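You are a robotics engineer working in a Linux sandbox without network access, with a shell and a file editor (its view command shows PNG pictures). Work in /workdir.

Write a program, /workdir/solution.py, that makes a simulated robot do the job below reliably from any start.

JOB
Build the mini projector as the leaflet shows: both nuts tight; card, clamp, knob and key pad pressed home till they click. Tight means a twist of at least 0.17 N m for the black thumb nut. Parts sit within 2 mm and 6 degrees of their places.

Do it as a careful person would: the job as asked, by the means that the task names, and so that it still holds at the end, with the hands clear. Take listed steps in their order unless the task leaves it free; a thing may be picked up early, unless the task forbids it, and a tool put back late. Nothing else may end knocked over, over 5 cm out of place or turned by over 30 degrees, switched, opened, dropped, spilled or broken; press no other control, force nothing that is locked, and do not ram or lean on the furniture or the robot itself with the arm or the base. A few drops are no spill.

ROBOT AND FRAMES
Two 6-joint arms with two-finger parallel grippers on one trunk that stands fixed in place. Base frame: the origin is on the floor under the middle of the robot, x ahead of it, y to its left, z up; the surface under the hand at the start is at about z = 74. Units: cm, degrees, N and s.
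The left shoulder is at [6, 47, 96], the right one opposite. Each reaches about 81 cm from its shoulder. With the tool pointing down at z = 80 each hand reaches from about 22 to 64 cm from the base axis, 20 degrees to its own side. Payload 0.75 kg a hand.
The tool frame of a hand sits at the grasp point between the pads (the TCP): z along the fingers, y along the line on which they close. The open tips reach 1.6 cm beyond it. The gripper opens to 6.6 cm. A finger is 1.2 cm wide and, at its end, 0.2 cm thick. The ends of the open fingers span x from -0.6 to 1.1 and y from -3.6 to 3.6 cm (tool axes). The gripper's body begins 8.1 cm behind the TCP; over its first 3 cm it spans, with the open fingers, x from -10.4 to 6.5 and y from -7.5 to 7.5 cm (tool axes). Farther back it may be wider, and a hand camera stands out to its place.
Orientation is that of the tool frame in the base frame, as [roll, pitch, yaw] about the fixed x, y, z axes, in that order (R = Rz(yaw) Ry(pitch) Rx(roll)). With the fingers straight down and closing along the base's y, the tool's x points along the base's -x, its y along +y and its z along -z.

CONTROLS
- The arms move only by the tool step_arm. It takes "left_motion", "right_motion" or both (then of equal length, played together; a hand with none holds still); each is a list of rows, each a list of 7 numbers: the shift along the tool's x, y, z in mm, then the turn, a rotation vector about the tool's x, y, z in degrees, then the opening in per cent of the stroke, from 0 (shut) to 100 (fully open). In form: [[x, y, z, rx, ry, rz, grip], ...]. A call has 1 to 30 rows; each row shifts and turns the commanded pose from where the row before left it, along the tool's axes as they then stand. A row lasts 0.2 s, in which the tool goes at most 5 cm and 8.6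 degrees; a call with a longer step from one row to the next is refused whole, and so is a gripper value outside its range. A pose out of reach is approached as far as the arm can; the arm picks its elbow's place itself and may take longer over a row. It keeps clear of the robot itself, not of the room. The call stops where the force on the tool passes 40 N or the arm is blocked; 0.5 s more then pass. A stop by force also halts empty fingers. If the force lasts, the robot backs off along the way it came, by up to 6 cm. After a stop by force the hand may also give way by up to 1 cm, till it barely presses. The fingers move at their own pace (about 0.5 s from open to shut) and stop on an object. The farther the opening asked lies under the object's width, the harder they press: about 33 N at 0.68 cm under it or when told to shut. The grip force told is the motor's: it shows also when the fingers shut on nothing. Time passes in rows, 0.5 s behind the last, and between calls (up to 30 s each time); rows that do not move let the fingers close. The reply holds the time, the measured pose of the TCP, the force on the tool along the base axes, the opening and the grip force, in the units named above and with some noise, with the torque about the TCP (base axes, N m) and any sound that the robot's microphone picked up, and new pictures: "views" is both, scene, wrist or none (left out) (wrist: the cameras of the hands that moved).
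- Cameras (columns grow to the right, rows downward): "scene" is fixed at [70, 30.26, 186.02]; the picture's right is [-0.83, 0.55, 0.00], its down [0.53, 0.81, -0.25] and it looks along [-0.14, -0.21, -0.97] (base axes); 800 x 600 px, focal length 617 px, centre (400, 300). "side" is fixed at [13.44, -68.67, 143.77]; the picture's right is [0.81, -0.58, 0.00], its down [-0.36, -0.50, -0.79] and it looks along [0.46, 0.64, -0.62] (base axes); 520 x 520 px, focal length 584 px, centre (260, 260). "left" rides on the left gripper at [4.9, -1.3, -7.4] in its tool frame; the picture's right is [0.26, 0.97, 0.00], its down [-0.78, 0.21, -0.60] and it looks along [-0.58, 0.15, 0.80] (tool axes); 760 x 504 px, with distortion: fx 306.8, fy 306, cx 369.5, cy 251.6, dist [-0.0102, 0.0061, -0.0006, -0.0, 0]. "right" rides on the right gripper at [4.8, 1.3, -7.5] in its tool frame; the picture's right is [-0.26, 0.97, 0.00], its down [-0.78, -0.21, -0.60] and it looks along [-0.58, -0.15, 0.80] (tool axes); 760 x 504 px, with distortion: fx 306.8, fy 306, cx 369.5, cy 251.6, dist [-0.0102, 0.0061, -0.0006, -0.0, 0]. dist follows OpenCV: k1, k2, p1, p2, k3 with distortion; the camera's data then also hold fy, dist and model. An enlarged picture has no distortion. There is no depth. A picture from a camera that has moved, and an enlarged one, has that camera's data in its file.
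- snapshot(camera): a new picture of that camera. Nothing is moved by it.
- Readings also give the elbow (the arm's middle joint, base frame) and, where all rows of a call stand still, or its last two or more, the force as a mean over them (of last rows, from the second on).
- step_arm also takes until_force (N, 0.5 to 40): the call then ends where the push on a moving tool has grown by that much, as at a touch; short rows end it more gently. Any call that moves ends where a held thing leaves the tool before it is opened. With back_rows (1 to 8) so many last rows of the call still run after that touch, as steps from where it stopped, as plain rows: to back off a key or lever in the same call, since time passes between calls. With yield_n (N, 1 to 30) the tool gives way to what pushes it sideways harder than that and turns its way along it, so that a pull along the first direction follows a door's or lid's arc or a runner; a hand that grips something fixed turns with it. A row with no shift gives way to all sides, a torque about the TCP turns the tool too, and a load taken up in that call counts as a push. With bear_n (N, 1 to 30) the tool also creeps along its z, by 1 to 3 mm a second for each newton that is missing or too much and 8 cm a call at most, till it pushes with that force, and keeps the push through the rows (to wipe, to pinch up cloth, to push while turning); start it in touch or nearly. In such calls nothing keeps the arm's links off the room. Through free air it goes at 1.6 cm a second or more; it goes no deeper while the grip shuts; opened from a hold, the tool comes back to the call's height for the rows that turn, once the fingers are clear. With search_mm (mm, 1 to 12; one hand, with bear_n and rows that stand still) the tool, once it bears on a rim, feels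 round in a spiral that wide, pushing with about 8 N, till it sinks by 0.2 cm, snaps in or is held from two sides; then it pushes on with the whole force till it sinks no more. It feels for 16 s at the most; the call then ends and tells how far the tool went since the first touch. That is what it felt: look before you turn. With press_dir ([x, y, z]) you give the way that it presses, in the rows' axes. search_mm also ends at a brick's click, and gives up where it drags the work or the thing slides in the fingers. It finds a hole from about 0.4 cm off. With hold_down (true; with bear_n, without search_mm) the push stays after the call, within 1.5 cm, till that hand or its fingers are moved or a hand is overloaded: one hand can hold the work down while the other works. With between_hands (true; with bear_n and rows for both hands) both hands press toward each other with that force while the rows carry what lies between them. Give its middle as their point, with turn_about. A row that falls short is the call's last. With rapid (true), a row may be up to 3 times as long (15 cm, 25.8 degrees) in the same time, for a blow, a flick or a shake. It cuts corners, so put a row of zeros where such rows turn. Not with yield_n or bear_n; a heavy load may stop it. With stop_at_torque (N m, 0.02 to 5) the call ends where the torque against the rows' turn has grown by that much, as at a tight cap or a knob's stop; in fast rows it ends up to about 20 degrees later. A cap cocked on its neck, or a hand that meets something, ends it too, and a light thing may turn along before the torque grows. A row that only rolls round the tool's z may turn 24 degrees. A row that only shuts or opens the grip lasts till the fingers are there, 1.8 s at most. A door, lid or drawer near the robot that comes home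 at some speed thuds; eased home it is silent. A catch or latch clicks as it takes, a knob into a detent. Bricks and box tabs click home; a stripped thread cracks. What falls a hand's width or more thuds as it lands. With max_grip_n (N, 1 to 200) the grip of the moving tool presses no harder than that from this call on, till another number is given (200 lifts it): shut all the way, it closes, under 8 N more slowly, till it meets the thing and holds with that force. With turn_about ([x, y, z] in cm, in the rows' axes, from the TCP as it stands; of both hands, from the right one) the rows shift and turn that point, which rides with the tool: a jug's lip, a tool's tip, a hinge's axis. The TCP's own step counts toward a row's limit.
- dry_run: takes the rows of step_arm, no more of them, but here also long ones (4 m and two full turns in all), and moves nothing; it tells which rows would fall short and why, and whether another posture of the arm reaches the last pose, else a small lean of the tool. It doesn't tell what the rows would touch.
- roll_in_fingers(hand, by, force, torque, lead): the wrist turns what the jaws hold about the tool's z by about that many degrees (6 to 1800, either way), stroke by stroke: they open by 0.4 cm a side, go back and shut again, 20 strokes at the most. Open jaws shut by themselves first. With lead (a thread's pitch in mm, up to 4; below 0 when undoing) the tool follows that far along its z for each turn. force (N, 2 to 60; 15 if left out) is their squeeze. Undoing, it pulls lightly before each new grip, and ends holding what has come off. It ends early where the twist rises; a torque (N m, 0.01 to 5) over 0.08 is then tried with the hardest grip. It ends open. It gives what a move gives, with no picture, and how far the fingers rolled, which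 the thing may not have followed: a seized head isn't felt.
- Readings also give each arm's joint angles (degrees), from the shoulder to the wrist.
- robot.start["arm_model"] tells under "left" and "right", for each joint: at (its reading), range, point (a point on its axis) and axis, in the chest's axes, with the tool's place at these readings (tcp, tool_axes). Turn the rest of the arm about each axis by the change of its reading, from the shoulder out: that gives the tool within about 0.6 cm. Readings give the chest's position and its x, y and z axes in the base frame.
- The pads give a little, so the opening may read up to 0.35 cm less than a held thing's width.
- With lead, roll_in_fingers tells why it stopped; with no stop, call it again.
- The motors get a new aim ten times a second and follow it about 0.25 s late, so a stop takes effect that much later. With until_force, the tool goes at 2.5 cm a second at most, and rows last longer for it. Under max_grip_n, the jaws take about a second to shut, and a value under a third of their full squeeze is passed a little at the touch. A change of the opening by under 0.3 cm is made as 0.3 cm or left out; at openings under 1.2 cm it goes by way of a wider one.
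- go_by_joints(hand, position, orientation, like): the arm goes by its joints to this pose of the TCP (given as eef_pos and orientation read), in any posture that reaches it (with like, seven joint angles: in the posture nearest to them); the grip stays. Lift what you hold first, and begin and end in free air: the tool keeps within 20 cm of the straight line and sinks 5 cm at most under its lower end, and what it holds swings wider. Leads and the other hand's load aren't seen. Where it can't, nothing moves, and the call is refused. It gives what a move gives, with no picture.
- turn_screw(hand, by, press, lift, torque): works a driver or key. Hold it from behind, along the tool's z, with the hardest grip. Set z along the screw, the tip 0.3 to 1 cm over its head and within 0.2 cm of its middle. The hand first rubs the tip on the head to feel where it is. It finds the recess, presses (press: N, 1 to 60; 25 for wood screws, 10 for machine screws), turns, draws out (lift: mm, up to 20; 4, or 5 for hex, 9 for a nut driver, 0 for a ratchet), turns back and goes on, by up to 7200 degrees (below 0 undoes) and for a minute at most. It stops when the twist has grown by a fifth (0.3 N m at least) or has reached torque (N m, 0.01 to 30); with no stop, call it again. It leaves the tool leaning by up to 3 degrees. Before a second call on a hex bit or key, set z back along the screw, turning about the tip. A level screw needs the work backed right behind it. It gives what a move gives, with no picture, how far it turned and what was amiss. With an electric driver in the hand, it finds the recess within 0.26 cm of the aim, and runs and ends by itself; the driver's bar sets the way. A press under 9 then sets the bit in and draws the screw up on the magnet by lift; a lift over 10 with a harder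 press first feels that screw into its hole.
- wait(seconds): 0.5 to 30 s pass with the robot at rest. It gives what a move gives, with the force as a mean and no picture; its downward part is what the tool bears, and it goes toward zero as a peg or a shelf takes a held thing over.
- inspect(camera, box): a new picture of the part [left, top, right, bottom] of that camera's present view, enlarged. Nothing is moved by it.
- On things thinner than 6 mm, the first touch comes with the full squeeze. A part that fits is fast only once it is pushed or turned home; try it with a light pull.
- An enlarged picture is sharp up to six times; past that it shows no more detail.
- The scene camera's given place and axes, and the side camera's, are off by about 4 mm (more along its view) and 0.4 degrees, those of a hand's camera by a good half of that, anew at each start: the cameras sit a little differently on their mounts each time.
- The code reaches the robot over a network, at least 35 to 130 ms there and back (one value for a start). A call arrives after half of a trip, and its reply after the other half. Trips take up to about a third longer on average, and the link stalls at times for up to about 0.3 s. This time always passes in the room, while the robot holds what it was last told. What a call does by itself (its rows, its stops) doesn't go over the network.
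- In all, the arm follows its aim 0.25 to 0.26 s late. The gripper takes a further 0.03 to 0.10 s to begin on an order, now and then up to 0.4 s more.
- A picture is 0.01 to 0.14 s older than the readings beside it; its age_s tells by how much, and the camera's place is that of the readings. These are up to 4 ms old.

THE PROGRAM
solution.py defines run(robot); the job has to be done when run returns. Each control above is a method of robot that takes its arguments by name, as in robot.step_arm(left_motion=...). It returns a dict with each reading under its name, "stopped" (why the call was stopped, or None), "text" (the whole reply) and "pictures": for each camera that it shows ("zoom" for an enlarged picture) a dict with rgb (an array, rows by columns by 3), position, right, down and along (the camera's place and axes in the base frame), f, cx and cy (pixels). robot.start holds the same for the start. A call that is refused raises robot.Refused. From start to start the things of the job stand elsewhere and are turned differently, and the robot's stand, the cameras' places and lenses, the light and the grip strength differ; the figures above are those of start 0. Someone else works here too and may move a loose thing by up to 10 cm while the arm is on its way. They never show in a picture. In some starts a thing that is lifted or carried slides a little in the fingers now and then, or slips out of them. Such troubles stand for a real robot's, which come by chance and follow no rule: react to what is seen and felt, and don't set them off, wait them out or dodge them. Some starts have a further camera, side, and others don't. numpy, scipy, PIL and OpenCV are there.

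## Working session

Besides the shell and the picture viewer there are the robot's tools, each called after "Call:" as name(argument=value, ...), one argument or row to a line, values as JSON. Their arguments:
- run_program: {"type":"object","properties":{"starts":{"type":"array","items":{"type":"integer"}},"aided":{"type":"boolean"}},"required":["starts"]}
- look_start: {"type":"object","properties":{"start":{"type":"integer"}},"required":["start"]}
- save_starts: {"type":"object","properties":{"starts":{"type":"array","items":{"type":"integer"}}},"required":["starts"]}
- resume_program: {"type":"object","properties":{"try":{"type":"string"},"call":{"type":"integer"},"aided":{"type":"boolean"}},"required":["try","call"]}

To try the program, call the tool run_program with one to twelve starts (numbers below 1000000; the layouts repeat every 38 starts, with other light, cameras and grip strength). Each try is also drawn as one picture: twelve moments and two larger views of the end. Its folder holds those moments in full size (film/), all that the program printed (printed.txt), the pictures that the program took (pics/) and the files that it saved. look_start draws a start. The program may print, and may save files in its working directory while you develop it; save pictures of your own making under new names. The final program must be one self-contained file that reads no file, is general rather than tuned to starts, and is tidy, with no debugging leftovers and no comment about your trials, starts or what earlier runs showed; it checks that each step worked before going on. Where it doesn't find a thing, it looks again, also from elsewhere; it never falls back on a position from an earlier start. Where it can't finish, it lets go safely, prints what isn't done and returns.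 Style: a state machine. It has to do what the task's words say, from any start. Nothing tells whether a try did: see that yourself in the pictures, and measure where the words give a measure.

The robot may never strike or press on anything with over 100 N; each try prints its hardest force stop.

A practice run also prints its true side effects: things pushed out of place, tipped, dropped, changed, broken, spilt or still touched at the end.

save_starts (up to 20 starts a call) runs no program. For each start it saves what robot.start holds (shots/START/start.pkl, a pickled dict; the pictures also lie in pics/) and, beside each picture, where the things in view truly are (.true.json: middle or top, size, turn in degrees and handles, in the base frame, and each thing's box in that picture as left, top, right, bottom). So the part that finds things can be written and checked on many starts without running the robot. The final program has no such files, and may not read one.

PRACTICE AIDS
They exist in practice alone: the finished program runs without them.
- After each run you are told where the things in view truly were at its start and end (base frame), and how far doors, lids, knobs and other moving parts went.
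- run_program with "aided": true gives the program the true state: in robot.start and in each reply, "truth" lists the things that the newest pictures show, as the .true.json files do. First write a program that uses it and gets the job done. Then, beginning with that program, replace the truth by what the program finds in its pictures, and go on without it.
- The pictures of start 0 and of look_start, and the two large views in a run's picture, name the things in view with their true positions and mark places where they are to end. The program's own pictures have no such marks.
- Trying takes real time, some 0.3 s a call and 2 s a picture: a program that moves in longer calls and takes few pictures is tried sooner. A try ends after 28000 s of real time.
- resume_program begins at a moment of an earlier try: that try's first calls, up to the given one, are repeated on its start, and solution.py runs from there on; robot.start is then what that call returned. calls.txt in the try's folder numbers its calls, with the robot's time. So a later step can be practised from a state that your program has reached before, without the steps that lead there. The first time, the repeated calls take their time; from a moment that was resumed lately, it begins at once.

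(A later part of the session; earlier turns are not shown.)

```bash
cd /workdir; ls; wc -l src/*; cat build.sh
```

```text
build.sh
data
dev
pics
runs
shots
solution.py
src
start0
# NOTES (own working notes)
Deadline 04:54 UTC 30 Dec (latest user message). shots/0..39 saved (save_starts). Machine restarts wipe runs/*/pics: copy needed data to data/
     4 src/05_note.py
   177 src/10_geom.py
   108 src/20_shape.py
   325 src/30_parts.py
   309 src/40_vision.py
    62 src/45_match.py
   165 src/46_hunt.py
    83 src/50_belief.py
   223 src/55_arm.py
   428 src/60_sight.py
   345 src/70_plan.py
   717 src/80_job.py
  2946 total
#!/bin/bash
# build.sh            -> final solution (note(...) lines stripped)
# build.sh dev [code] -> with dev notes (and an extra line of code): DEV_TROUBLES, DEV_SAVE, DEV_VIEWS, DEV_RESUME, DEV_ONLY, DEV_UNTIL, DEV_HOOK
cd /workdir
if [ "$1" = dev ]; then cat src/[1-9]*.py dev/notes.py dev/hooks.py > solution.py; echo "$2" >> solution.py
else cat src/[1-9]*.py | grep -v '^\s*note(' > solution.py; fi
python -c "import ast;ast.parse(open('solution.py').read())" && wc -l solution.py
```

```bash
cd /workdir; export OMP_NUM_THREADS=1 OPENBLAS_NUM_THREADS=1; sed -n 1,360p src/80_job.py
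```

```text
# ---------------------------------------------------------------- the job, as a state machine

IN_HAND = np.diag(np.square([0.12, 0.04, 0.12, 1.2 * DEG, 2.5 * DEG, 1.2 * DEG]))
SET_FREE, NUDGED = spread(0.12, 0.12, 2, 2), spread(0.07, 0.003, 0.02, 0.4)
ELBOW_ROOM = Shape([box(13, 10, (0, 7), GREY, True)], 5)
ROCKING = ((2.5, 0.12), (4.5, 0.22), (7.0, 0.32))
CATCH = {None: 0.0, "click": 0.2, "screw": 0.55}
STROKE, TIGHT = 160.0, 0.17
CHASSIS_WEIGHT, SHOULDER_LIMIT = 6.0, 16.2
VIEWPOINTS = ((-50, 20, 0.3), (50, 20, 0.3), (0, 24, 0.85), (120, 24, 0.85), (-120, 24, 0.85), (-70, 24, 0.85), (70, 24, 0.85), (0, 30, 0.3))
MOST_TROUBLES = 40


class Job:
    """Each state is a method that returns the next one."""

    def __init__(self, robot):
        self.robot, self.world = robot, World(robot)
        self.planner, self.arms = Planner(self.world), self.world.arms
        self.chassis, self.bench = self.world.named("chassis"), None
        self.steps, self.troubles, self.fumbles, self.misfits = list(LEAFLET_STEPS), 0, 0, 0
        self.arm = self.thing = self.leg = self.step = self.host = self.turned = None

    def run(self):
        state = self.survey
        while state:
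            note("state", self, state.__name__)
            try:
                state = state()
            except (Trouble, self.robot.Refused) as trouble:
                print("%s: %s" % (state.__name__, trouble))
                self.troubles += 1
                state = self.recover if self.troubles < MOST_TROUBLES + 5 else None
        print("not done: " + ", ".join(step.name for step in self.steps) if self.steps else "the projector is built")

    @property
    def holding(self):
        return self.thing is not None and self.thing.held

    @property
    def seating(self):
        return bool(self.step and self.leg and self.leg.final)

    @property
    def clicked(self):
        return self.seating and self.step.finish == "click" and self.arm.heard.rfind("snap") > self.arm.heard.rfind("pop")

    # -- moving about

    def carried(self, arm):
        return [thing for thing in self.world.things if thing.parent is arm.tool]

    def travel(self, arm, pose):
        """Goes by the joints between two high poses, drawing the hand in and up as far as it takes to pass everything."""
        if arm.adrift:
            arm.jump(arm.pose)
        start, end = inverse(arm.hand, arm.pose), inverse(arm.hand, pose)
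        if np.isnan([start, end]).any():
            raise Trouble("a pose is out of reach")
        load = self.carried(arm)
        parts = [(shape, inv(arm.pose) @ T) for shape, T in arm.hand_items()] + [(thing.shape, thing.local) for thing in load]
        obstacles, tucked = self.world.obstacles(*load), np.array([0, -5, 92, 0, 93, 0])

        def pose_at(t, tuck):
            q = start + t * (end - start)
            return forward(arm.hand, q + tuck * math.sin(math.pi * t) ** 0.7 * (tucked - q) * (0, 1, 1, 1, 1, 0))

        best = (-np.inf, 0)
        for tuck in (0, 0.15, 0.35, 0.65, 1):
            poses = [pose_at(t, tuck) for t in np.linspace(0, 1, 21)]
            distance, angle = np.sum([gap(*pair) for pair in zip(poses, poses[1:])], axis=0)
            tests = np.linspace(0, 1, 3 + int(distance / 2 + angle / 20))[1:-1]
            room = min(clearance(shape, pose_at(t, tuck) @ T, obstacles, 0.8) for t in tests for shape, T in parts)
            best = max(best, (room, -tuck, max(distance / 3.5, angle / 7)))
            if room >= 0.8 or distance < 3:
                break
        count = 1 + int(1.3 * best[2])
        eased = np.linspace(0, 1, count + 1)[1:]
        with contextlib.suppress(Shortfall):
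            arm.glide([pose_at(min(1.0, 0.35 * t + 0.65 * t * t * (3 - 2 * t)), -best[1]) for t in eased] + [pose])

    def corners(self, arm):
        return np.vstack([apply(arm.pose, HAND_CORNERS)] + [apply(thing.pose, thing.shape.vertices) for thing in self.carried(arm)])

    def headroom(self, arm):
        """How far the hand, with what it holds, has to rise before it can travel."""
        return TRAVEL_HEIGHT - self.corners(arm)[:, 2].min()

    def rise(self, arm):
        """Brings the hand out from under the ledge and up to where it can travel, drawing it in if it is at full stretch."""
        headroom, (x, _, z) = self.headroom(arm), self.corners(arm).T
        if headroom > 0.5:
            out = shift((LEDGE_FRONT + LEDGE_GUARD - x[z < LEDGE_TOP]).max(initial=0)) @ arm.pose
            first, tops = raised(out, min(1.8, headroom)), [drawn_in(arm.hand, raised(out, headroom), distance) for distance in range(9)]
            top = next((top for top in tops if np.isfinite(strain(arm.hand, top))), first)
            with contextlib.suppress(Shortfall):
                arm.glide(line(arm.pose, first, 0.8) + line(first, top))

    def park(self, arm):
        if not arm.parked:
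            pose = tool_down(14, -72 * MIRROR[arm.hand], 106, -70 * MIRROR[arm.hand])
            if arm.aim is None:
                arm.jump(pose)
            else:
                self.rise(arm)
                self.travel(arm, pose)
            arm.parked = True

    def take_over(self, hand):
        """Makes this hand the working one; the other gets out of its way."""
        for arm in self.arms.values():
            if arm.hand != hand:
                self.park(arm)
        self.arm = self.arms[hand]
        self.rise(self.arm)

    def viewpoint(self, arm, point, distance, swing, slope):
        """A pose from which the hand's camera sees a place past the ledge, or None. The line of sight has this slope
        to the fingers, and is turned by swing from facing away from the shoulder."""
        bearing = math.atan2(*(point - SHOULDER[arm.hand])[1::-1]) / DEG
        for lean, back in ((0, 0), (15, 0), (30, 0), (0, 15), (0, 30), (0, 45)):
            pose = turn(1, back) @ turn(2, bearing) @ turn(1, -lean) @ turn(2, swing) @ turn(1, 180)
            sight = pose[:3, :3] @ unit([-slope, 0, 1])
            pose[:3, 3] = point - distance * sight - pose[:3, :3] @ arm.mount[:3, 3]
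            if (point[0] + (LEDGE_TOP - point[2]) * sight[0] / sight[2] > LEDGE_FRONT + 3 and strain(arm.hand, pose) < 2.5
                    and all(clearance(shape, pose, self.world.obstacles(), 2.5) > 2 for shape in (PALM, jaws(FULL_OPENING)))):
                return pose
        return None

    def peer(self, arm, point, distance, swing, slope=0.3):
        """Brings a hand's camera to see a place; False if it cannot get there."""
        pose = self.viewpoint(arm, point, distance, swing, slope)
        if pose is not None:
            if not self.carried(arm):
                arm.grip = FULL_OPENING
            self.travel(arm, pose)
        return pose is not None

    def look(self, thing, slacks, least=0.27):
        """Measures a thing, after the thing it sits in. Returns the picture, and which of them is not there."""
        view = self.world.view(self.arm.hand, thing.centre, thing.shape.radius + 2)
        host_seen = not thing.host or self.world.measure(view, thing.host, slacks)
        if thing.host and host_seen and self.world.measure(view, thing, SNUG, 0.22) or self.world.measure(view, thing, slacks, least):
            return view, None
        return view, thing if host_seen else thing.host

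    def audit(self):
        moved = self.world.audit()
        if moved:
            raise Trouble("the %s has been moved" % moved[0].name)

    # -- finding things

    def calibrate(self):
        """A hand looks at a large thing from several sides, which shows the errors of its joints and camera."""
        arm = self.arm
        large = [t for t in self.world.things if t.known and t.kind.large and t.name != "leaflet" and not t.parent]
        target = min(large, key=lambda t: np.linalg.norm(t.centre - SHOULDER[arm.hand]) - 15 * (t is self.chassis), default=None)
        for swing, distance in ((-70, 27), (0, 29), (70, 24)) if target else ():
            if self.peer(arm, target.centre, distance, swing):
                view = self.world.view(arm.hand)
                self.world.measure_fingers(view, arm)
                for thing in sorted(large, key=lambda t: t is not target):
                    if view.inside(view.project(thing.centre), 40) and np.linalg.norm(thing.centre - target.centre) < 30:
                        self.world.measure(view, thing, WIDE, 0.35)
        arm.calibrated = True
        return self.choose

    def survey(self):
        """Both arms stand aside and the scene camera looks the table over."""
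        for arm in self.arms.values():
            self.park(arm)
        self.seek("scene")
        for thing in self.world.things:
            thing.sought = False
        return self.sweep if self.needed() else self.choose

    def seek(self, eye):
        self.world.discover(eye)
        for thing in self.needed():
            if thing.lost and not thing.found:
                self.world.rummage(eye, thing)

    def needed(self):
        """The things still to be worked with whose place is not known."""
        names = {step.name for step in self.steps} | {self.chassis.name}
        return [thing for thing in self.world.things if (thing.name in names or thing.sought) and not thing.known and not thing.seated]

    def sweep(self):
        """The hands look for what the scene camera could not see."""
        for x, y in ((21, 14), (21, -14), (21, 38), (21, -36), (49, 25), (49, -25), (66, 18), (66, -18), (64, 50), (62, -42)):
            self.take_over("left" if y > 0 else "right")
            if not self.arm.calibrated:
                self.calibrate()
            if self.peer(self.arm, np.array([x, y, TABLE]), 32, math.copysign(min(70, 4 * (55 - abs(y))), y) * (x < 30)):
                self.seek(self.arm.hand)
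            if not self.needed():
                return self.choose
        self.world.phantoms = []
        for thing in self.needed():
            if not thing.found:
                self.world.forget(thing)
        raise Trouble("cannot find the " + ", ".join(thing.name for thing in self.needed()))

    def examine(self):
        """Looks at a part from close by and from several sides, till one of the ways in which it may lie stands out."""
        thing, looks, rivals = self.thing, [], [(1.0, Fit(self.thing.pose, spread(0.2, 0.2, 4, 5)))]
        self.take_over(min(HANDS, key=lambda hand: np.linalg.norm(thing.centre - SHOULDER[hand])))
        if not self.arm.calibrated:
            return self.calibrate
        for swing, distance, slope in VIEWPOINTS:
            unclear = len(looks) < 2 or len(looks) < 5 and len(rivals) > 1 and rivals[1][0] > 0.76 * rivals[0][0]
            if unclear and self.peer(self.arm, thing.centre, distance + 6 * thing.kind.large, swing, slope):
                look = self.world.glimpse(self.close_view(), thing)
                if in_sight(*look, thing.shape, thing.pose):
                    looks.append(look)
                    rivals = self.world.reconsider(looks, thing, rivals)
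        if not rivals or thing.lost and not looks:
            self.lose(thing)
        thing.doubtful = False
        return self.choose

    def lose(self, thing):
        """Gives up the place where a thing was believed to be, and looks round it."""
        self.world.phantoms += [] if thing.kind.large else [(thing.name, thing.centre[:2])]
        self.world.forget(thing)
        self.world.discover(self.arm.hand)
        raise Trouble("the %s is not where it was" % thing.name)

    # -- deciding

    def choose(self):
        """Picks the next errand: clearing the bench, setting the chassis there, or the leaflet's next step."""
        if not self.steps or self.troubles >= MOST_TROUBLES:
            return self.let_go if self.holding else self.finish
        if self.needed():
            return self.survey
        if self.turned is not None:
            self.take_over(self.leg.hand)
            return self.screw
        doubtful = [thing for thing in self.world.things if thing.doubtful and thing.known]
        if doubtful and not self.holding:
            self.thing, self.leg = doubtful[0], None
            return self.examine
        legs = self.carry_on() if self.holding else self.prepare() or self.next_step()
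        if not legs:
            if self.holding:
                return self.let_go
            self.thing.doubtful, self.leg = True, None
            raise Trouble("no way to take the " + self.thing.name)
        self.leg = legs[0]
        note("plan", self, legs)
        self.take_over(self.leg.hand)
        self.arm.heard = ""
        return self.carry if self.holding else self.approach if self.arm.calibrated else self.calibrate

    def prepare(self):
        """The legs of the next carry that sets up the work place, if there is one."""
        self.step = self.host = None
        if len(self.steps) < len(LEAFLET_STEPS):
            return []
        if self.bench is None:
            self.bench = self.planner.bench(self.chassis)
        hits = self.planner.in_the_way(self.bench[None])
        moving = gap(self.chassis.pose, self.bench)[0] > 3 or gap(self.chassis.pose, self.bench)[1] > 12
        self.world.reserved = [(ELBOW_ROOM, self.bench)]
        for self.thing, hit in zip(self.planner.loose_parts(), hits[:, 0]):
            if self.thing.moves < 2 and (hit and moving or self.planner.shut_in(self.thing, self.chassis, self.bench)):
                legs = self.planner.aside(self.thing)[1]
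                if legs:
                    return legs
        self.thing, self.world.reserved = self.chassis, []
        if moving and not hits.any() and self.chassis.moves < 2:
            return self.planner.to_table(self.chassis, self.bench[None], np.zeros(1))[1]
        return []

    def next_step(self):
        self.step, self.world.reserved = self.steps[0], []
        self.host = self.world.named(self.step.host)
        (_, legs), self.thing = min(((self.planner.to_seat(thing, self.step, self.host), thing) for thing in self.world.things
                                     if thing.name == self.step.name and not thing.seated), key=lambda plan: plan[0][0])
        return legs or self.make_room(self.thing)

    def make_room(self, wanted):
        """The legs that take away a loose part that keeps the hand from the wanted one, if there is one."""
        for thing, place in self.planner.blockers(wanted):
            self.world.reserved = [(ELBOW_ROOM, shift(*place))]
            legs = self.planner.aside(thing)[1]
            if legs:
                self.thing, self.step = thing, None
                return legs
        return []

    def carry_on(self):
        """The legs for a thing that is already in the hand: on to its goal, or else down on the table."""
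        legs = []
        if self.step and self.fumbles < 2:
            legs = self.planner.to_seat(self.thing, self.step, self.host)[1]
        elif self.thing is self.chassis:
            legs = self.planner.to_table(self.chassis, self.bench[None], np.zeros(1))[1]
        if not legs and self.fumbles < 4:
            self.step, legs = None, self.planner.aside(self.thing)[1]
        return legs

    # -- taking

    def approach(self):
        """Goes to where the camera sees the part from close by, and checks that the plan still holds."""
        arm, thing, grip = self.arm, self.thing, self.leg.grip
        arm.grip = min(FULL_OPENING, grip.span + 0.1 + self.leg.spare)
        pose = thing.pose @ grip.pose @ shift(z=-7.5)
        pose = raised(pose, max(0.0, TRAVEL_HEIGHT - apply(pose, HAND_CORNERS)[:, 2].min()))
        if strain(arm.hand, pose) > 20 or clearance(PALM, pose, self.world.obstacles()) < 0.8:
            pose = raised(thing.pose @ grip.pose, lift_for(thing.shape, thing.pose))
        self.travel(arm, pose)
        before = thing.pose
        view, gone = self.look(thing, WIDE)
        if gone:
            self.lose(gone)
        self.audit()
        distance, angle = gap(before, thing.pose)
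        flipped = not thing.parent and self.world.turned_round(view, thing)
        return self.choose if flipped or distance > 2 or angle > 10 else self.grasp

    def grasp(self):
        """Looks once more from just above the part, sinks round it and shuts the fingers."""
        arm, thing, grip = self.arm, self.thing, self.leg.grip
        pose = thing.pose @ grip.pose
        up = way_out(pose)
        clear = ((apply(thing.pose, thing.shape.vertices) - apply(pose, PINCH)) @ up).max()
        gate = raised(pose, clear, up)
        above = raised(gate, max(2 * RUN_IN, min(lift_for(thing.shape, thing.pose) - clear, arm.pose[2, 3] - gate[2, 3])), up)
        arm.line_up(gate, line(arm.pose, above) * (gap(arm.pose, above)[0] > 1.5) + line(above, raised(gate, 2 * RUN_IN, up)), up=up)
        if self.look(thing, NARROW, 0.21)[1] or gap(pose, thing.pose @ grip.pose)[0] > 0.6:
            raise Trouble("the %s has moved" % thing.name)
        pose = thing.pose @ grip.pose
        arm.creep(raised(pose, clear, up), 0.4, 0.5)
        arm.creep(raised(pose, clear, up), -clear, 0.3, until_force=15)
        for _ in range(3):
            if np.linalg.norm(arm.miss(pose)[:2]) > 0.25 or not -0.12 < arm.miss(pose)[2] < 0.25:
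                arm.settle(pose)
        if np.linalg.norm(arm.miss(pose)) > 0.45:
            raise Trouble("the fingers do not get down to the " + thing.name)
        arm.set_grip(grip.width - 0.9, max_grip_n=200)
        note("grip", self)
        if not max(grip.width - 0.45, 0.15) < arm.opening < grip.span + 0.25:
            raise Trouble("the fingers did not close on the " + thing.name)
        turned = np.clip((grip.span - arm.opening - 0.1) / (grip.span - grip.width), 0, 1) if grip.span > grip.width else 1.0
        thing.attach(arm.tool, arm.pose @ squared(inv(arm.pose) @ thing.pose, grip, turned), IN_HAND * (9 if grip.span > grip.width else 1))
        thing.grip, thing.least, self.fumbles = grip, 1.0, 0
        return self.lift

    def lift(self):
        """Lifts the part. Where the chassis is too far out for the shoulder, it is first slid in."""
        arm, thing = self.arm, self.thing
        excess = arm.shoulder_torque(CHASSIS_WEIGHT) - SHOULDER_LIMIT
        if thing is self.chassis and excess > 0:
            arm.glide(line(arm.pose, drawn_in(arm.hand, raised(arm.pose, 0.3), 1.0 + 5 * excess), 0.6))
```

```bash
cd /workdir; sed -n 360,720p src/80_job.py
```

```text
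            arm.glide(line(arm.pose, drawn_in(arm.hand, raised(arm.pose, 0.3), 1.0 + 5 * excess), 0.6))
        self.rise(arm)
        if self.leg.grip.span > self.leg.grip.width or thing.kind.large:
            self.check_hold(self.world.view(arm.hand, thing.centre, thing.shape.radius + 2))
        return self.carry

    def fingers_full(self):
        return self.arm.opening > max(self.thing.grip.width - 0.55, 0.12)

    def check_hold(self, view, lead=1.18):
        if not self.fingers_full():
            raise Trouble("the %s has left the fingers" % self.thing.name)
        if not self.world.measure(view, self.thing, NARROW + ((0.8, 30),), 0.16, lead):
            raise Trouble("the %s does not show in the fingers" % self.thing.name)

    # -- placing

    def goal(self):
        """The tool pose that would put the held part in its place."""
        goal = self.leg.goal
        if self.seating:
            goal = min((self.host.pose @ self.step.seat @ twin for twin in self.thing.kind.twins), key=lambda T: gap(T, goal)[1])
        return goal @ inv(self.thing.local)

    def close_view(self):
        return self.world.view(self.arm.hand, self.thing.centre, 12 if self.thing.kind.large else 6.5)

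    def sight(self, host_in_view=True, lead=1.18):
        """One picture for both the held part and the place it goes to."""
        view = self.close_view()
        self.check_hold(view, lead)
        if self.seating and host_in_view:
            self.sight_work(view)

    def sight_work(self, view):
        if not self.world.measure(view, self.chassis, NARROW):
            self.world.forget(self.chassis)
            raise Trouble("the %s is not where it was" % self.chassis.name)
        if self.host is not self.chassis:
            self.world.measure(view, self.host, SNUG)

    def shown(self, pose):
        """How many of the chassis's edges the camera would see, from this tool pose, past the hand and its load."""
        arm, world, motion = self.arm, self.world, pose @ inv(self.arm.pose)
        view = View(self.robot.start["pictures"][arm.hand], types.SimpleNamespace(pose=pose @ arm.mount))
        others = [(shape, motion @ T) for shape, T in arm.hand_items() + [(self.thing.shape, self.thing.pose)]]
        others += world.obstacles(self.thing, self.chassis) + [(t.shape, t.pose) for t in world.riders(self.chassis)]
        return len(Outline(view, self.chassis.shape, self.chassis.pose, others, 400).uv)

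    def beside(self, pose):
        """A pose near this one from which a large part in the hand does not hide the chassis."""
        thing, obstacles = self.thing, self.world.obstacles(self.thing)

        def cost(T):
            way = [blend(T, pose, share) for share in (0, 0.3, 0.6)]
            room = min(clearance(shape, B @ local, obstacles, 2) for B in way for shape, local in ((thing.shape, thing.local), (PALM, np.eye(4))))
            return strain(self.arm.hand, T) + gap(T, pose)[0] / 5 + 600 / (10 + self.shown(T)) + 100 * (room < 1.2)

        return min([pose] + [shift(distance * math.cos(bearing), distance * math.sin(bearing), rise) @ pose
                             for bearing in np.arange(0, 360, 30) * DEG for distance in (13, 18) for rise in (1, 6)], key=cost)

    def carry(self):
        """Brings the part over its goal. If it has slid in the fingers, the plan is made anew."""
        arm, thing = self.arm, self.thing
        pose = raised(self.goal(), lift_for(thing.shape, self.leg.goal))
        blinds = self.seating and thing.kind.large
        self.travel(arm, self.beside(pose) if blinds else pose)
        self.sight(not blinds or self.shown(arm.pose) > 30)
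        if blinds or not self.seating:
            self.audit()
        distance, angle = gap(inv(squared(thing.local, thing.grip)), self.leg.grip.pose)
        if (distance > 0.45 or angle > 8) and self.fumbles < 3:
            self.fumbles += 0.5
            return self.choose
        if blinds:
            arm.glide(line(arm.pose, raised(self.goal(), lift_for(thing.shape, self.leg.goal))))
        return self.insert if self.seating else self.set_down

    def height(self):
        """How far the held part's foot is above its place."""
        return -self.arm.miss(self.goal(), self.thing.local[:3, 3])[2]

    def way_down(self, gate):
        """Poses that bring the held part squarely over a gate and down toward it."""
        arm = self.arm
        above = raised(gate, max(arm.pose[2, 3] - gate[2, 3], 2 * RUN_IN))
        return line(arm.pose, above) + line(above, raised(gate, 2 * RUN_IN))

    def set_down(self):
        arm, goal = self.arm, self.goal()
        arm.line_up(goal, self.way_down(goal), 0.0)
        arm.creep(goal, 0.3, 0.5)
        arm.creep(goal, -0.3)
        return self.release

    def insert(self):
        """Lowers the part into its seat. If it comes down askew or cannot be rocked in, it is lifted and aimed anew."""
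        arm, depth, large = self.arm, self.step.depth, self.thing.kind.large
        for attempt in range(4):
            mouth = 5.6 if large and not attempt else depth
            gate = raised(self.goal(), mouth)
            arm.line_up(gate, self.way_down(gate), 0.5 if large else 1.0)
            self.sight(not large, 1.18 if attempt % 2 else 1.45)
            gate = raised(self.goal(), mouth)
            for height, gain in ((2.2, 0.5), (1.2, 0.4), (0.75, 0.5), (0.35, 0.4)):
                if height + depth - mouth < arm.height - 0.3:
                    arm.creep(gate, height + depth - mouth, gain)
            if not large and attempt < 2 and np.linalg.norm(arm.error[:2]) > 0.38:
                continue
            arm.creep(gate, depth - mouth - 0.5)
            note("descend", self, self.height(), depth, arm.miss(self.goal(), self.thing.local[:3, 3]))
            if self.height() < depth - 0.35 and self.step.finish != "screw":
                arm.creep(gate, -mouth - (0.25 if self.step.finish or large else 0.1))
            if self.work_in():
                return self.press if self.step.finish == "click" else self.release
        raise Trouble("the %s does not enter its seat" % self.thing.name)

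    def rock_down(self, levels):
        """Rocks the part toward the bottom of its guides, more firmly while it sticks."""
        arm, catch, levels = self.arm, CATCH[self.step.finish], list(levels)
        for _ in range(3 * len(levels)):
            if not levels or self.clicked or self.height() < max(catch + 0.12, 0.22):
                break
            before, (force, size) = self.height(), levels[0]
            arm.rock(raised(self.goal(), max(catch, before - 0.3)), force, size if before > self.step.depth - 0.4 else min(size, 0.15))
            note("rock", self, len(ROCKING) - len(levels), before)
            if self.height() > before - 0.15:
                levels.pop(0)

    def work_in(self):
        """True once the part is well inside its guides. A picture tells whether it has only slid up in the fingers."""
        self.rock_down(ROCKING)
        if not self.clicked:
            before, height = self.thing.local, self.height()
            self.world.measure(self.close_view(), self.thing, NARROW, lead=1.6)
            if gap(before, self.thing.local)[1] > 9:
                raise Trouble("the %s has turned in the fingers" % self.thing.name)
            if self.height() > height + 0.12:
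                self.rock_down(ROCKING[:2])
        return self.clicked or self.height() < self.step.depth - (0.2 if self.step.finish else 0.4)

    def press(self):
        """Pushes the part home through the grip, harder and harder until it clicks."""
        arm = self.arm
        pose = raised(arm.pose, -max(0.0, min(self.height(), 0.25)))
        for force in (10, 15, 20):
            note("press", self, force, self.height())
            if self.clicked:
                break
            arm.send([arm.leaning(pose, force)] * 2)
        note("press", self, 0, self.height())
        return self.release

    def release(self):
        arm, thing = self.arm, self.thing
        if self.seating:
            arm.send([arm.leaning(arm.pose, 0)])
            thing.attach(self.host, thing.pose, SET_FREE)
            self.chassis.loosen(NUDGED)
        else:
            held_at = thing.pose
            self.world.lay(thing, held_at)
            thing.fade(0.0, spread(0.4, 0.02, 0.1, 3))
            thing.moves += 1
            thing.doubtful = self.fumbles >= 1 or gap(held_at, thing.pose)[1] > 8 or thing.kind.rest_near(held_at)[0] >= thing.kind.usual
        if self.seating and self.step.finish == "screw":
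            self.turned = 0.0
            return self.screw
        self.withdraw(self.leg.grip.span + (0.5 if self.seating else 1.0))
        if self.seating and self.step.finish == "click" and not self.clicked:
            return self.push_home
        return self.verify if self.seating else self.choose

    def withdraw(self, opening):
        """Opens the fingers and draws them off, going on past the stop that tells of the thing leaving them."""
        arm = self.arm
        arm.set_grip(opening)
        top = raised(arm.pose, max(5.0, self.headroom(arm)), way_out(arm.pose))
        try:
            arm.glide(line(arm.pose, top, 1.5))
        except Trouble:
            arm.glide(line(arm.pose, top, 1.5))

    def round_nut(self):
        """The tool pose with the fingers round the nut on its stud, and the wrist at the start of a stroke."""
        pose = shift(*apply(self.host.pose, self.step.seat[:3, 3])) @ turn(0, 180) @ shift(z=-TIP - 0.55)
        return pose @ turn(2, -STROKE - MIRROR[self.arm.hand] * self.arm.angles(pose)[5]) @ shift(-0.1)

    def return_to_nut(self):
        """Comes back from above, once the nut shows on its stud."""
        arm, thing = self.arm, self.thing
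        self.travel(arm, raised(self.round_nut(), 7))
        gone = self.look(thing, WIDE)[1]
        if gone:
            self.world.forget(gone)
        if gone is thing or not gone and np.linalg.norm((thing.local - self.step.seat)[:2, 3]) > 0.35:
            self.turned = None
        if gone or self.turned is None:
            raise Trouble("the nut does not show on its stud")
        arm.glide(line(arm.pose, self.round_nut(), 1.0))

    def regrip(self):
        """Opens the fingers, winds the wrist back, looks where the stud is now and takes the nut anew."""
        arm = self.arm
        arm.set_grip(3.8)
        if arm.miss(self.round_nut())[2] < -2:
            self.return_to_nut()
        else:
            arm.play(arm.roll_rows(-STROKE - arm.roll, 24))
        before = self.round_nut()
        self.chassis.loosen(NUDGED * 9)
        self.sight_work(self.close_view())
        pose = self.round_nut()
        if gap(before, pose)[0] > 0.8:
            return False
        arm.glide([pose] * 2)
        for slack in (0.13, 0.14, 0.17, 0.2, 0.24, 0.28, 0.32):
            if np.linalg.norm(arm.miss(pose)) > slack:
                arm.settle(pose)
        arm.set_grip(0)
        return self.leg.grip.width - 0.45 < arm.opening < self.leg.grip.width + 0.25

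    def screw(self):
        """Runs the nut down stroke by stroke till the twist stops the wrist, then makes sure of that twist."""
        arm, limit = self.arm, TIGHT + 0.05
        for _ in range(14):
            if not self.regrip():
                break
            stopped = arm.play(arm.roll_rows(2 * STROKE, 24 if self.turned < 1400 else 11), stop_at_torque=limit)
            self.turned += arm.roll + STROKE
            note("stroke", self, self.turned, stopped)
            if not self.fingers_full() or stopped and "torque" not in stopped:
                break
            for _ in range(4 if stopped or arm.twist > TIGHT else 0):
                arm.play(arm.roll_rows(2.5, 1.25) + arm.rows_to([arm.aim] * 2))
                note("stroke", self, self.turned, "")
                if arm.twist > limit + 0.03:
                    self.withdraw(3.8)
                    return self.verify
            if stopped and self.turned > 1800:
                limit = max(TIGHT, limit - 0.02)
        self.world.forget(self.chassis)
        self.withdraw(3.8)
        raise Trouble("the nut is not tight yet")

    def push_home(self):
        """Presses on the part's top with the shut fingertips until it clicks: first by degrees, then with one firm push."""
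        arm, thing = self.arm, self.thing
        for forces in ((14, 20, 25, 29, 33, 37, 41), (20, 26, 46)):
            if self.look(thing, NARROW)[1] or gap(thing.local, self.seat())[0] > 1.2:
                break
            top = apply(thing.pose, (0, 0, thing.shape.high[2]))
            bearing = math.atan2(*(top - SHOULDER[arm.hand])[1::-1]) / DEG
            pose = min((shift(*top) @ turn(2, bearing) @ turn(1, -lean) @ turn(2, heading(thing.pose) + half - bearing) @ turn(1, 180)
                        @ shift(-TIP_MIDDLE, 0, -TIP) for lean in (0, 10, 20) for half in (0, 180)), key=lambda T: strain(arm.hand, T))
            arm.grip = 0.0
            self.travel(arm, raised(pose, 5))
            arm.line_up(pose, self.way_down(pose))
            arm.creep(pose, 0.4, 0.5)
            arm.creep(pose, -0.2)
            for force in forces:
                stopped = arm.play(arm.rows_to([arm.leaning(pose, force)] * 2))
                note("press", self, force, -arm.miss(pose)[2])
                if stopped or self.clicked:
                    break
            arm.send([arm.leaning(arm.pose, 0)])
            arm.glide(line(arm.pose, raised(pose, 5), 1.5))
            arm.set_grip(3.0)
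            if self.clicked:
                break
        return self.verify

    def seat(self):
        """The part's place in its host's frame, turned as the part is."""
        return min((self.step.seat @ twin for twin in self.thing.kind.twins), key=lambda T: gap(T, self.thing.local)[1])

    def shows_seated(self):
        """Looks at the seat from two sides, and from more while another pose fits the pictures better.
        If that pose stays ahead, the part is taken to be there. A nut that has run all the way down is on its stud."""
        thing, check = self.thing, SeatCheck(self.world, self.thing, self.seat())
        for swing in (None, 60, -60, 0):
            if swing is None or self.peer(self.arm, apply(self.host.pose @ check.seat, thing.shape.centre), 22, swing):
                view = self.close_view()
                self.world.measure(view, self.chassis, SNUG if thing.kind.large else NARROW)
                if (self.turned or 0) > 1400:
                    return True
                check.add(view)
                if len(check.looks) > 1 and (check.passes(0.0175 * len(check.looks)) or check.lead > 0.2):
                    break
        if check.passes(0.07 + 0.02 * min(self.misfits, 3)):
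            return True
        self.misfits += 1
        if check.rivals and check.rivals[0].merit > 0.27:
            thing.attach(self.host, self.host.pose @ check.rivals[0].pose, spread(0.2, 0.2, 3, 3))
        else:
            self.world.forget(thing)
        return False

    def verify(self):
        """A step is done when the part has clicked or, if it has no catch, shows in its seat."""
        thing, seat = self.thing, self.seat()
        if not self.clicked and not self.shows_seated():
            raise Trouble("the %s does not sit in its place" % thing.name)
        if self.step.finish == "click" and not self.clicked:
            raise Trouble("the %s has not clicked" % thing.name)
        thing.attach(self.host, self.host.pose @ seat, spread(0.025, 0.01, 0.2, 0.3))
        thing.seated, self.turned, self.misfits, self.arm.heard = True, None, 0, ""
        note("seated", self)
        if self.steps.pop(0).name == "cover":
            self.world.close_up(self.chassis)
        return self.choose

    # -- when something went wrong

    def recover(self):
        """Gets the hand clear. What it still holds, it keeps."""
        arm, thing = self.arm, self.thing
        if arm is None:
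            return self.choose
        arm.set_grip(arm.grip)
        if self.clicked:
            return self.release
        if self.holding and not self.fingers_full():
            self.world.forget(thing)
        if self.carried(arm):
            self.fumbles += 1
        else:
            arm.set_grip(max(arm.grip, arm.opening + 0.6), max_grip_n=200)
        if self.leg and thing:
            thing.shunned.append((self.leg.hand, self.leg.grip.pose))
        self.rise(arm)
        return self.choose

    def let_go(self):
        """Lowers what is held till it touches a free part of the table, and opens the fingers."""
        thing = self.thing
        self.take_over(thing.parent.parent.hand)
        arm = self.arm
        nearest = LEDGE_FRONT + 2 + thing.centre[0] - self.corners(arm)[:, 0].min()
        spots = np.array([(x, y) for x in np.arange(nearest, 62, 3) for y in range(-36, 46, 3)])
        poses = np.array([shift(*spot - thing.centre[:2]) @ arm.pose for spot in spots])
        drop = self.corners(arm)[:, 2].min() - TABLE + 0.3
        room = np.minimum(self.world.room(spots, thing) - thing.shape.radius, 4)
        self.travel(arm, poses[np.argmax(room - strain(arm.hand, poses) - strain(arm.hand, shift(z=-drop) @ poses))])
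        low = raised(arm.pose, TABLE - self.corners(arm)[:, 2].min() - 0.3)
        arm.play(arm.rows_to(arm.aims_along([arm.angles(pose) for pose in line(arm.pose, low, 1.0)])), until_force=12)
        self.world.forget(thing)
        arm.set_grip(arm.opening + 1.0)
        self.rise(arm)
        return self.choose

    def finish(self):
        for arm in self.arms.values():
            self.park(arm)


def run(robot):
    Job(robot).run()
```

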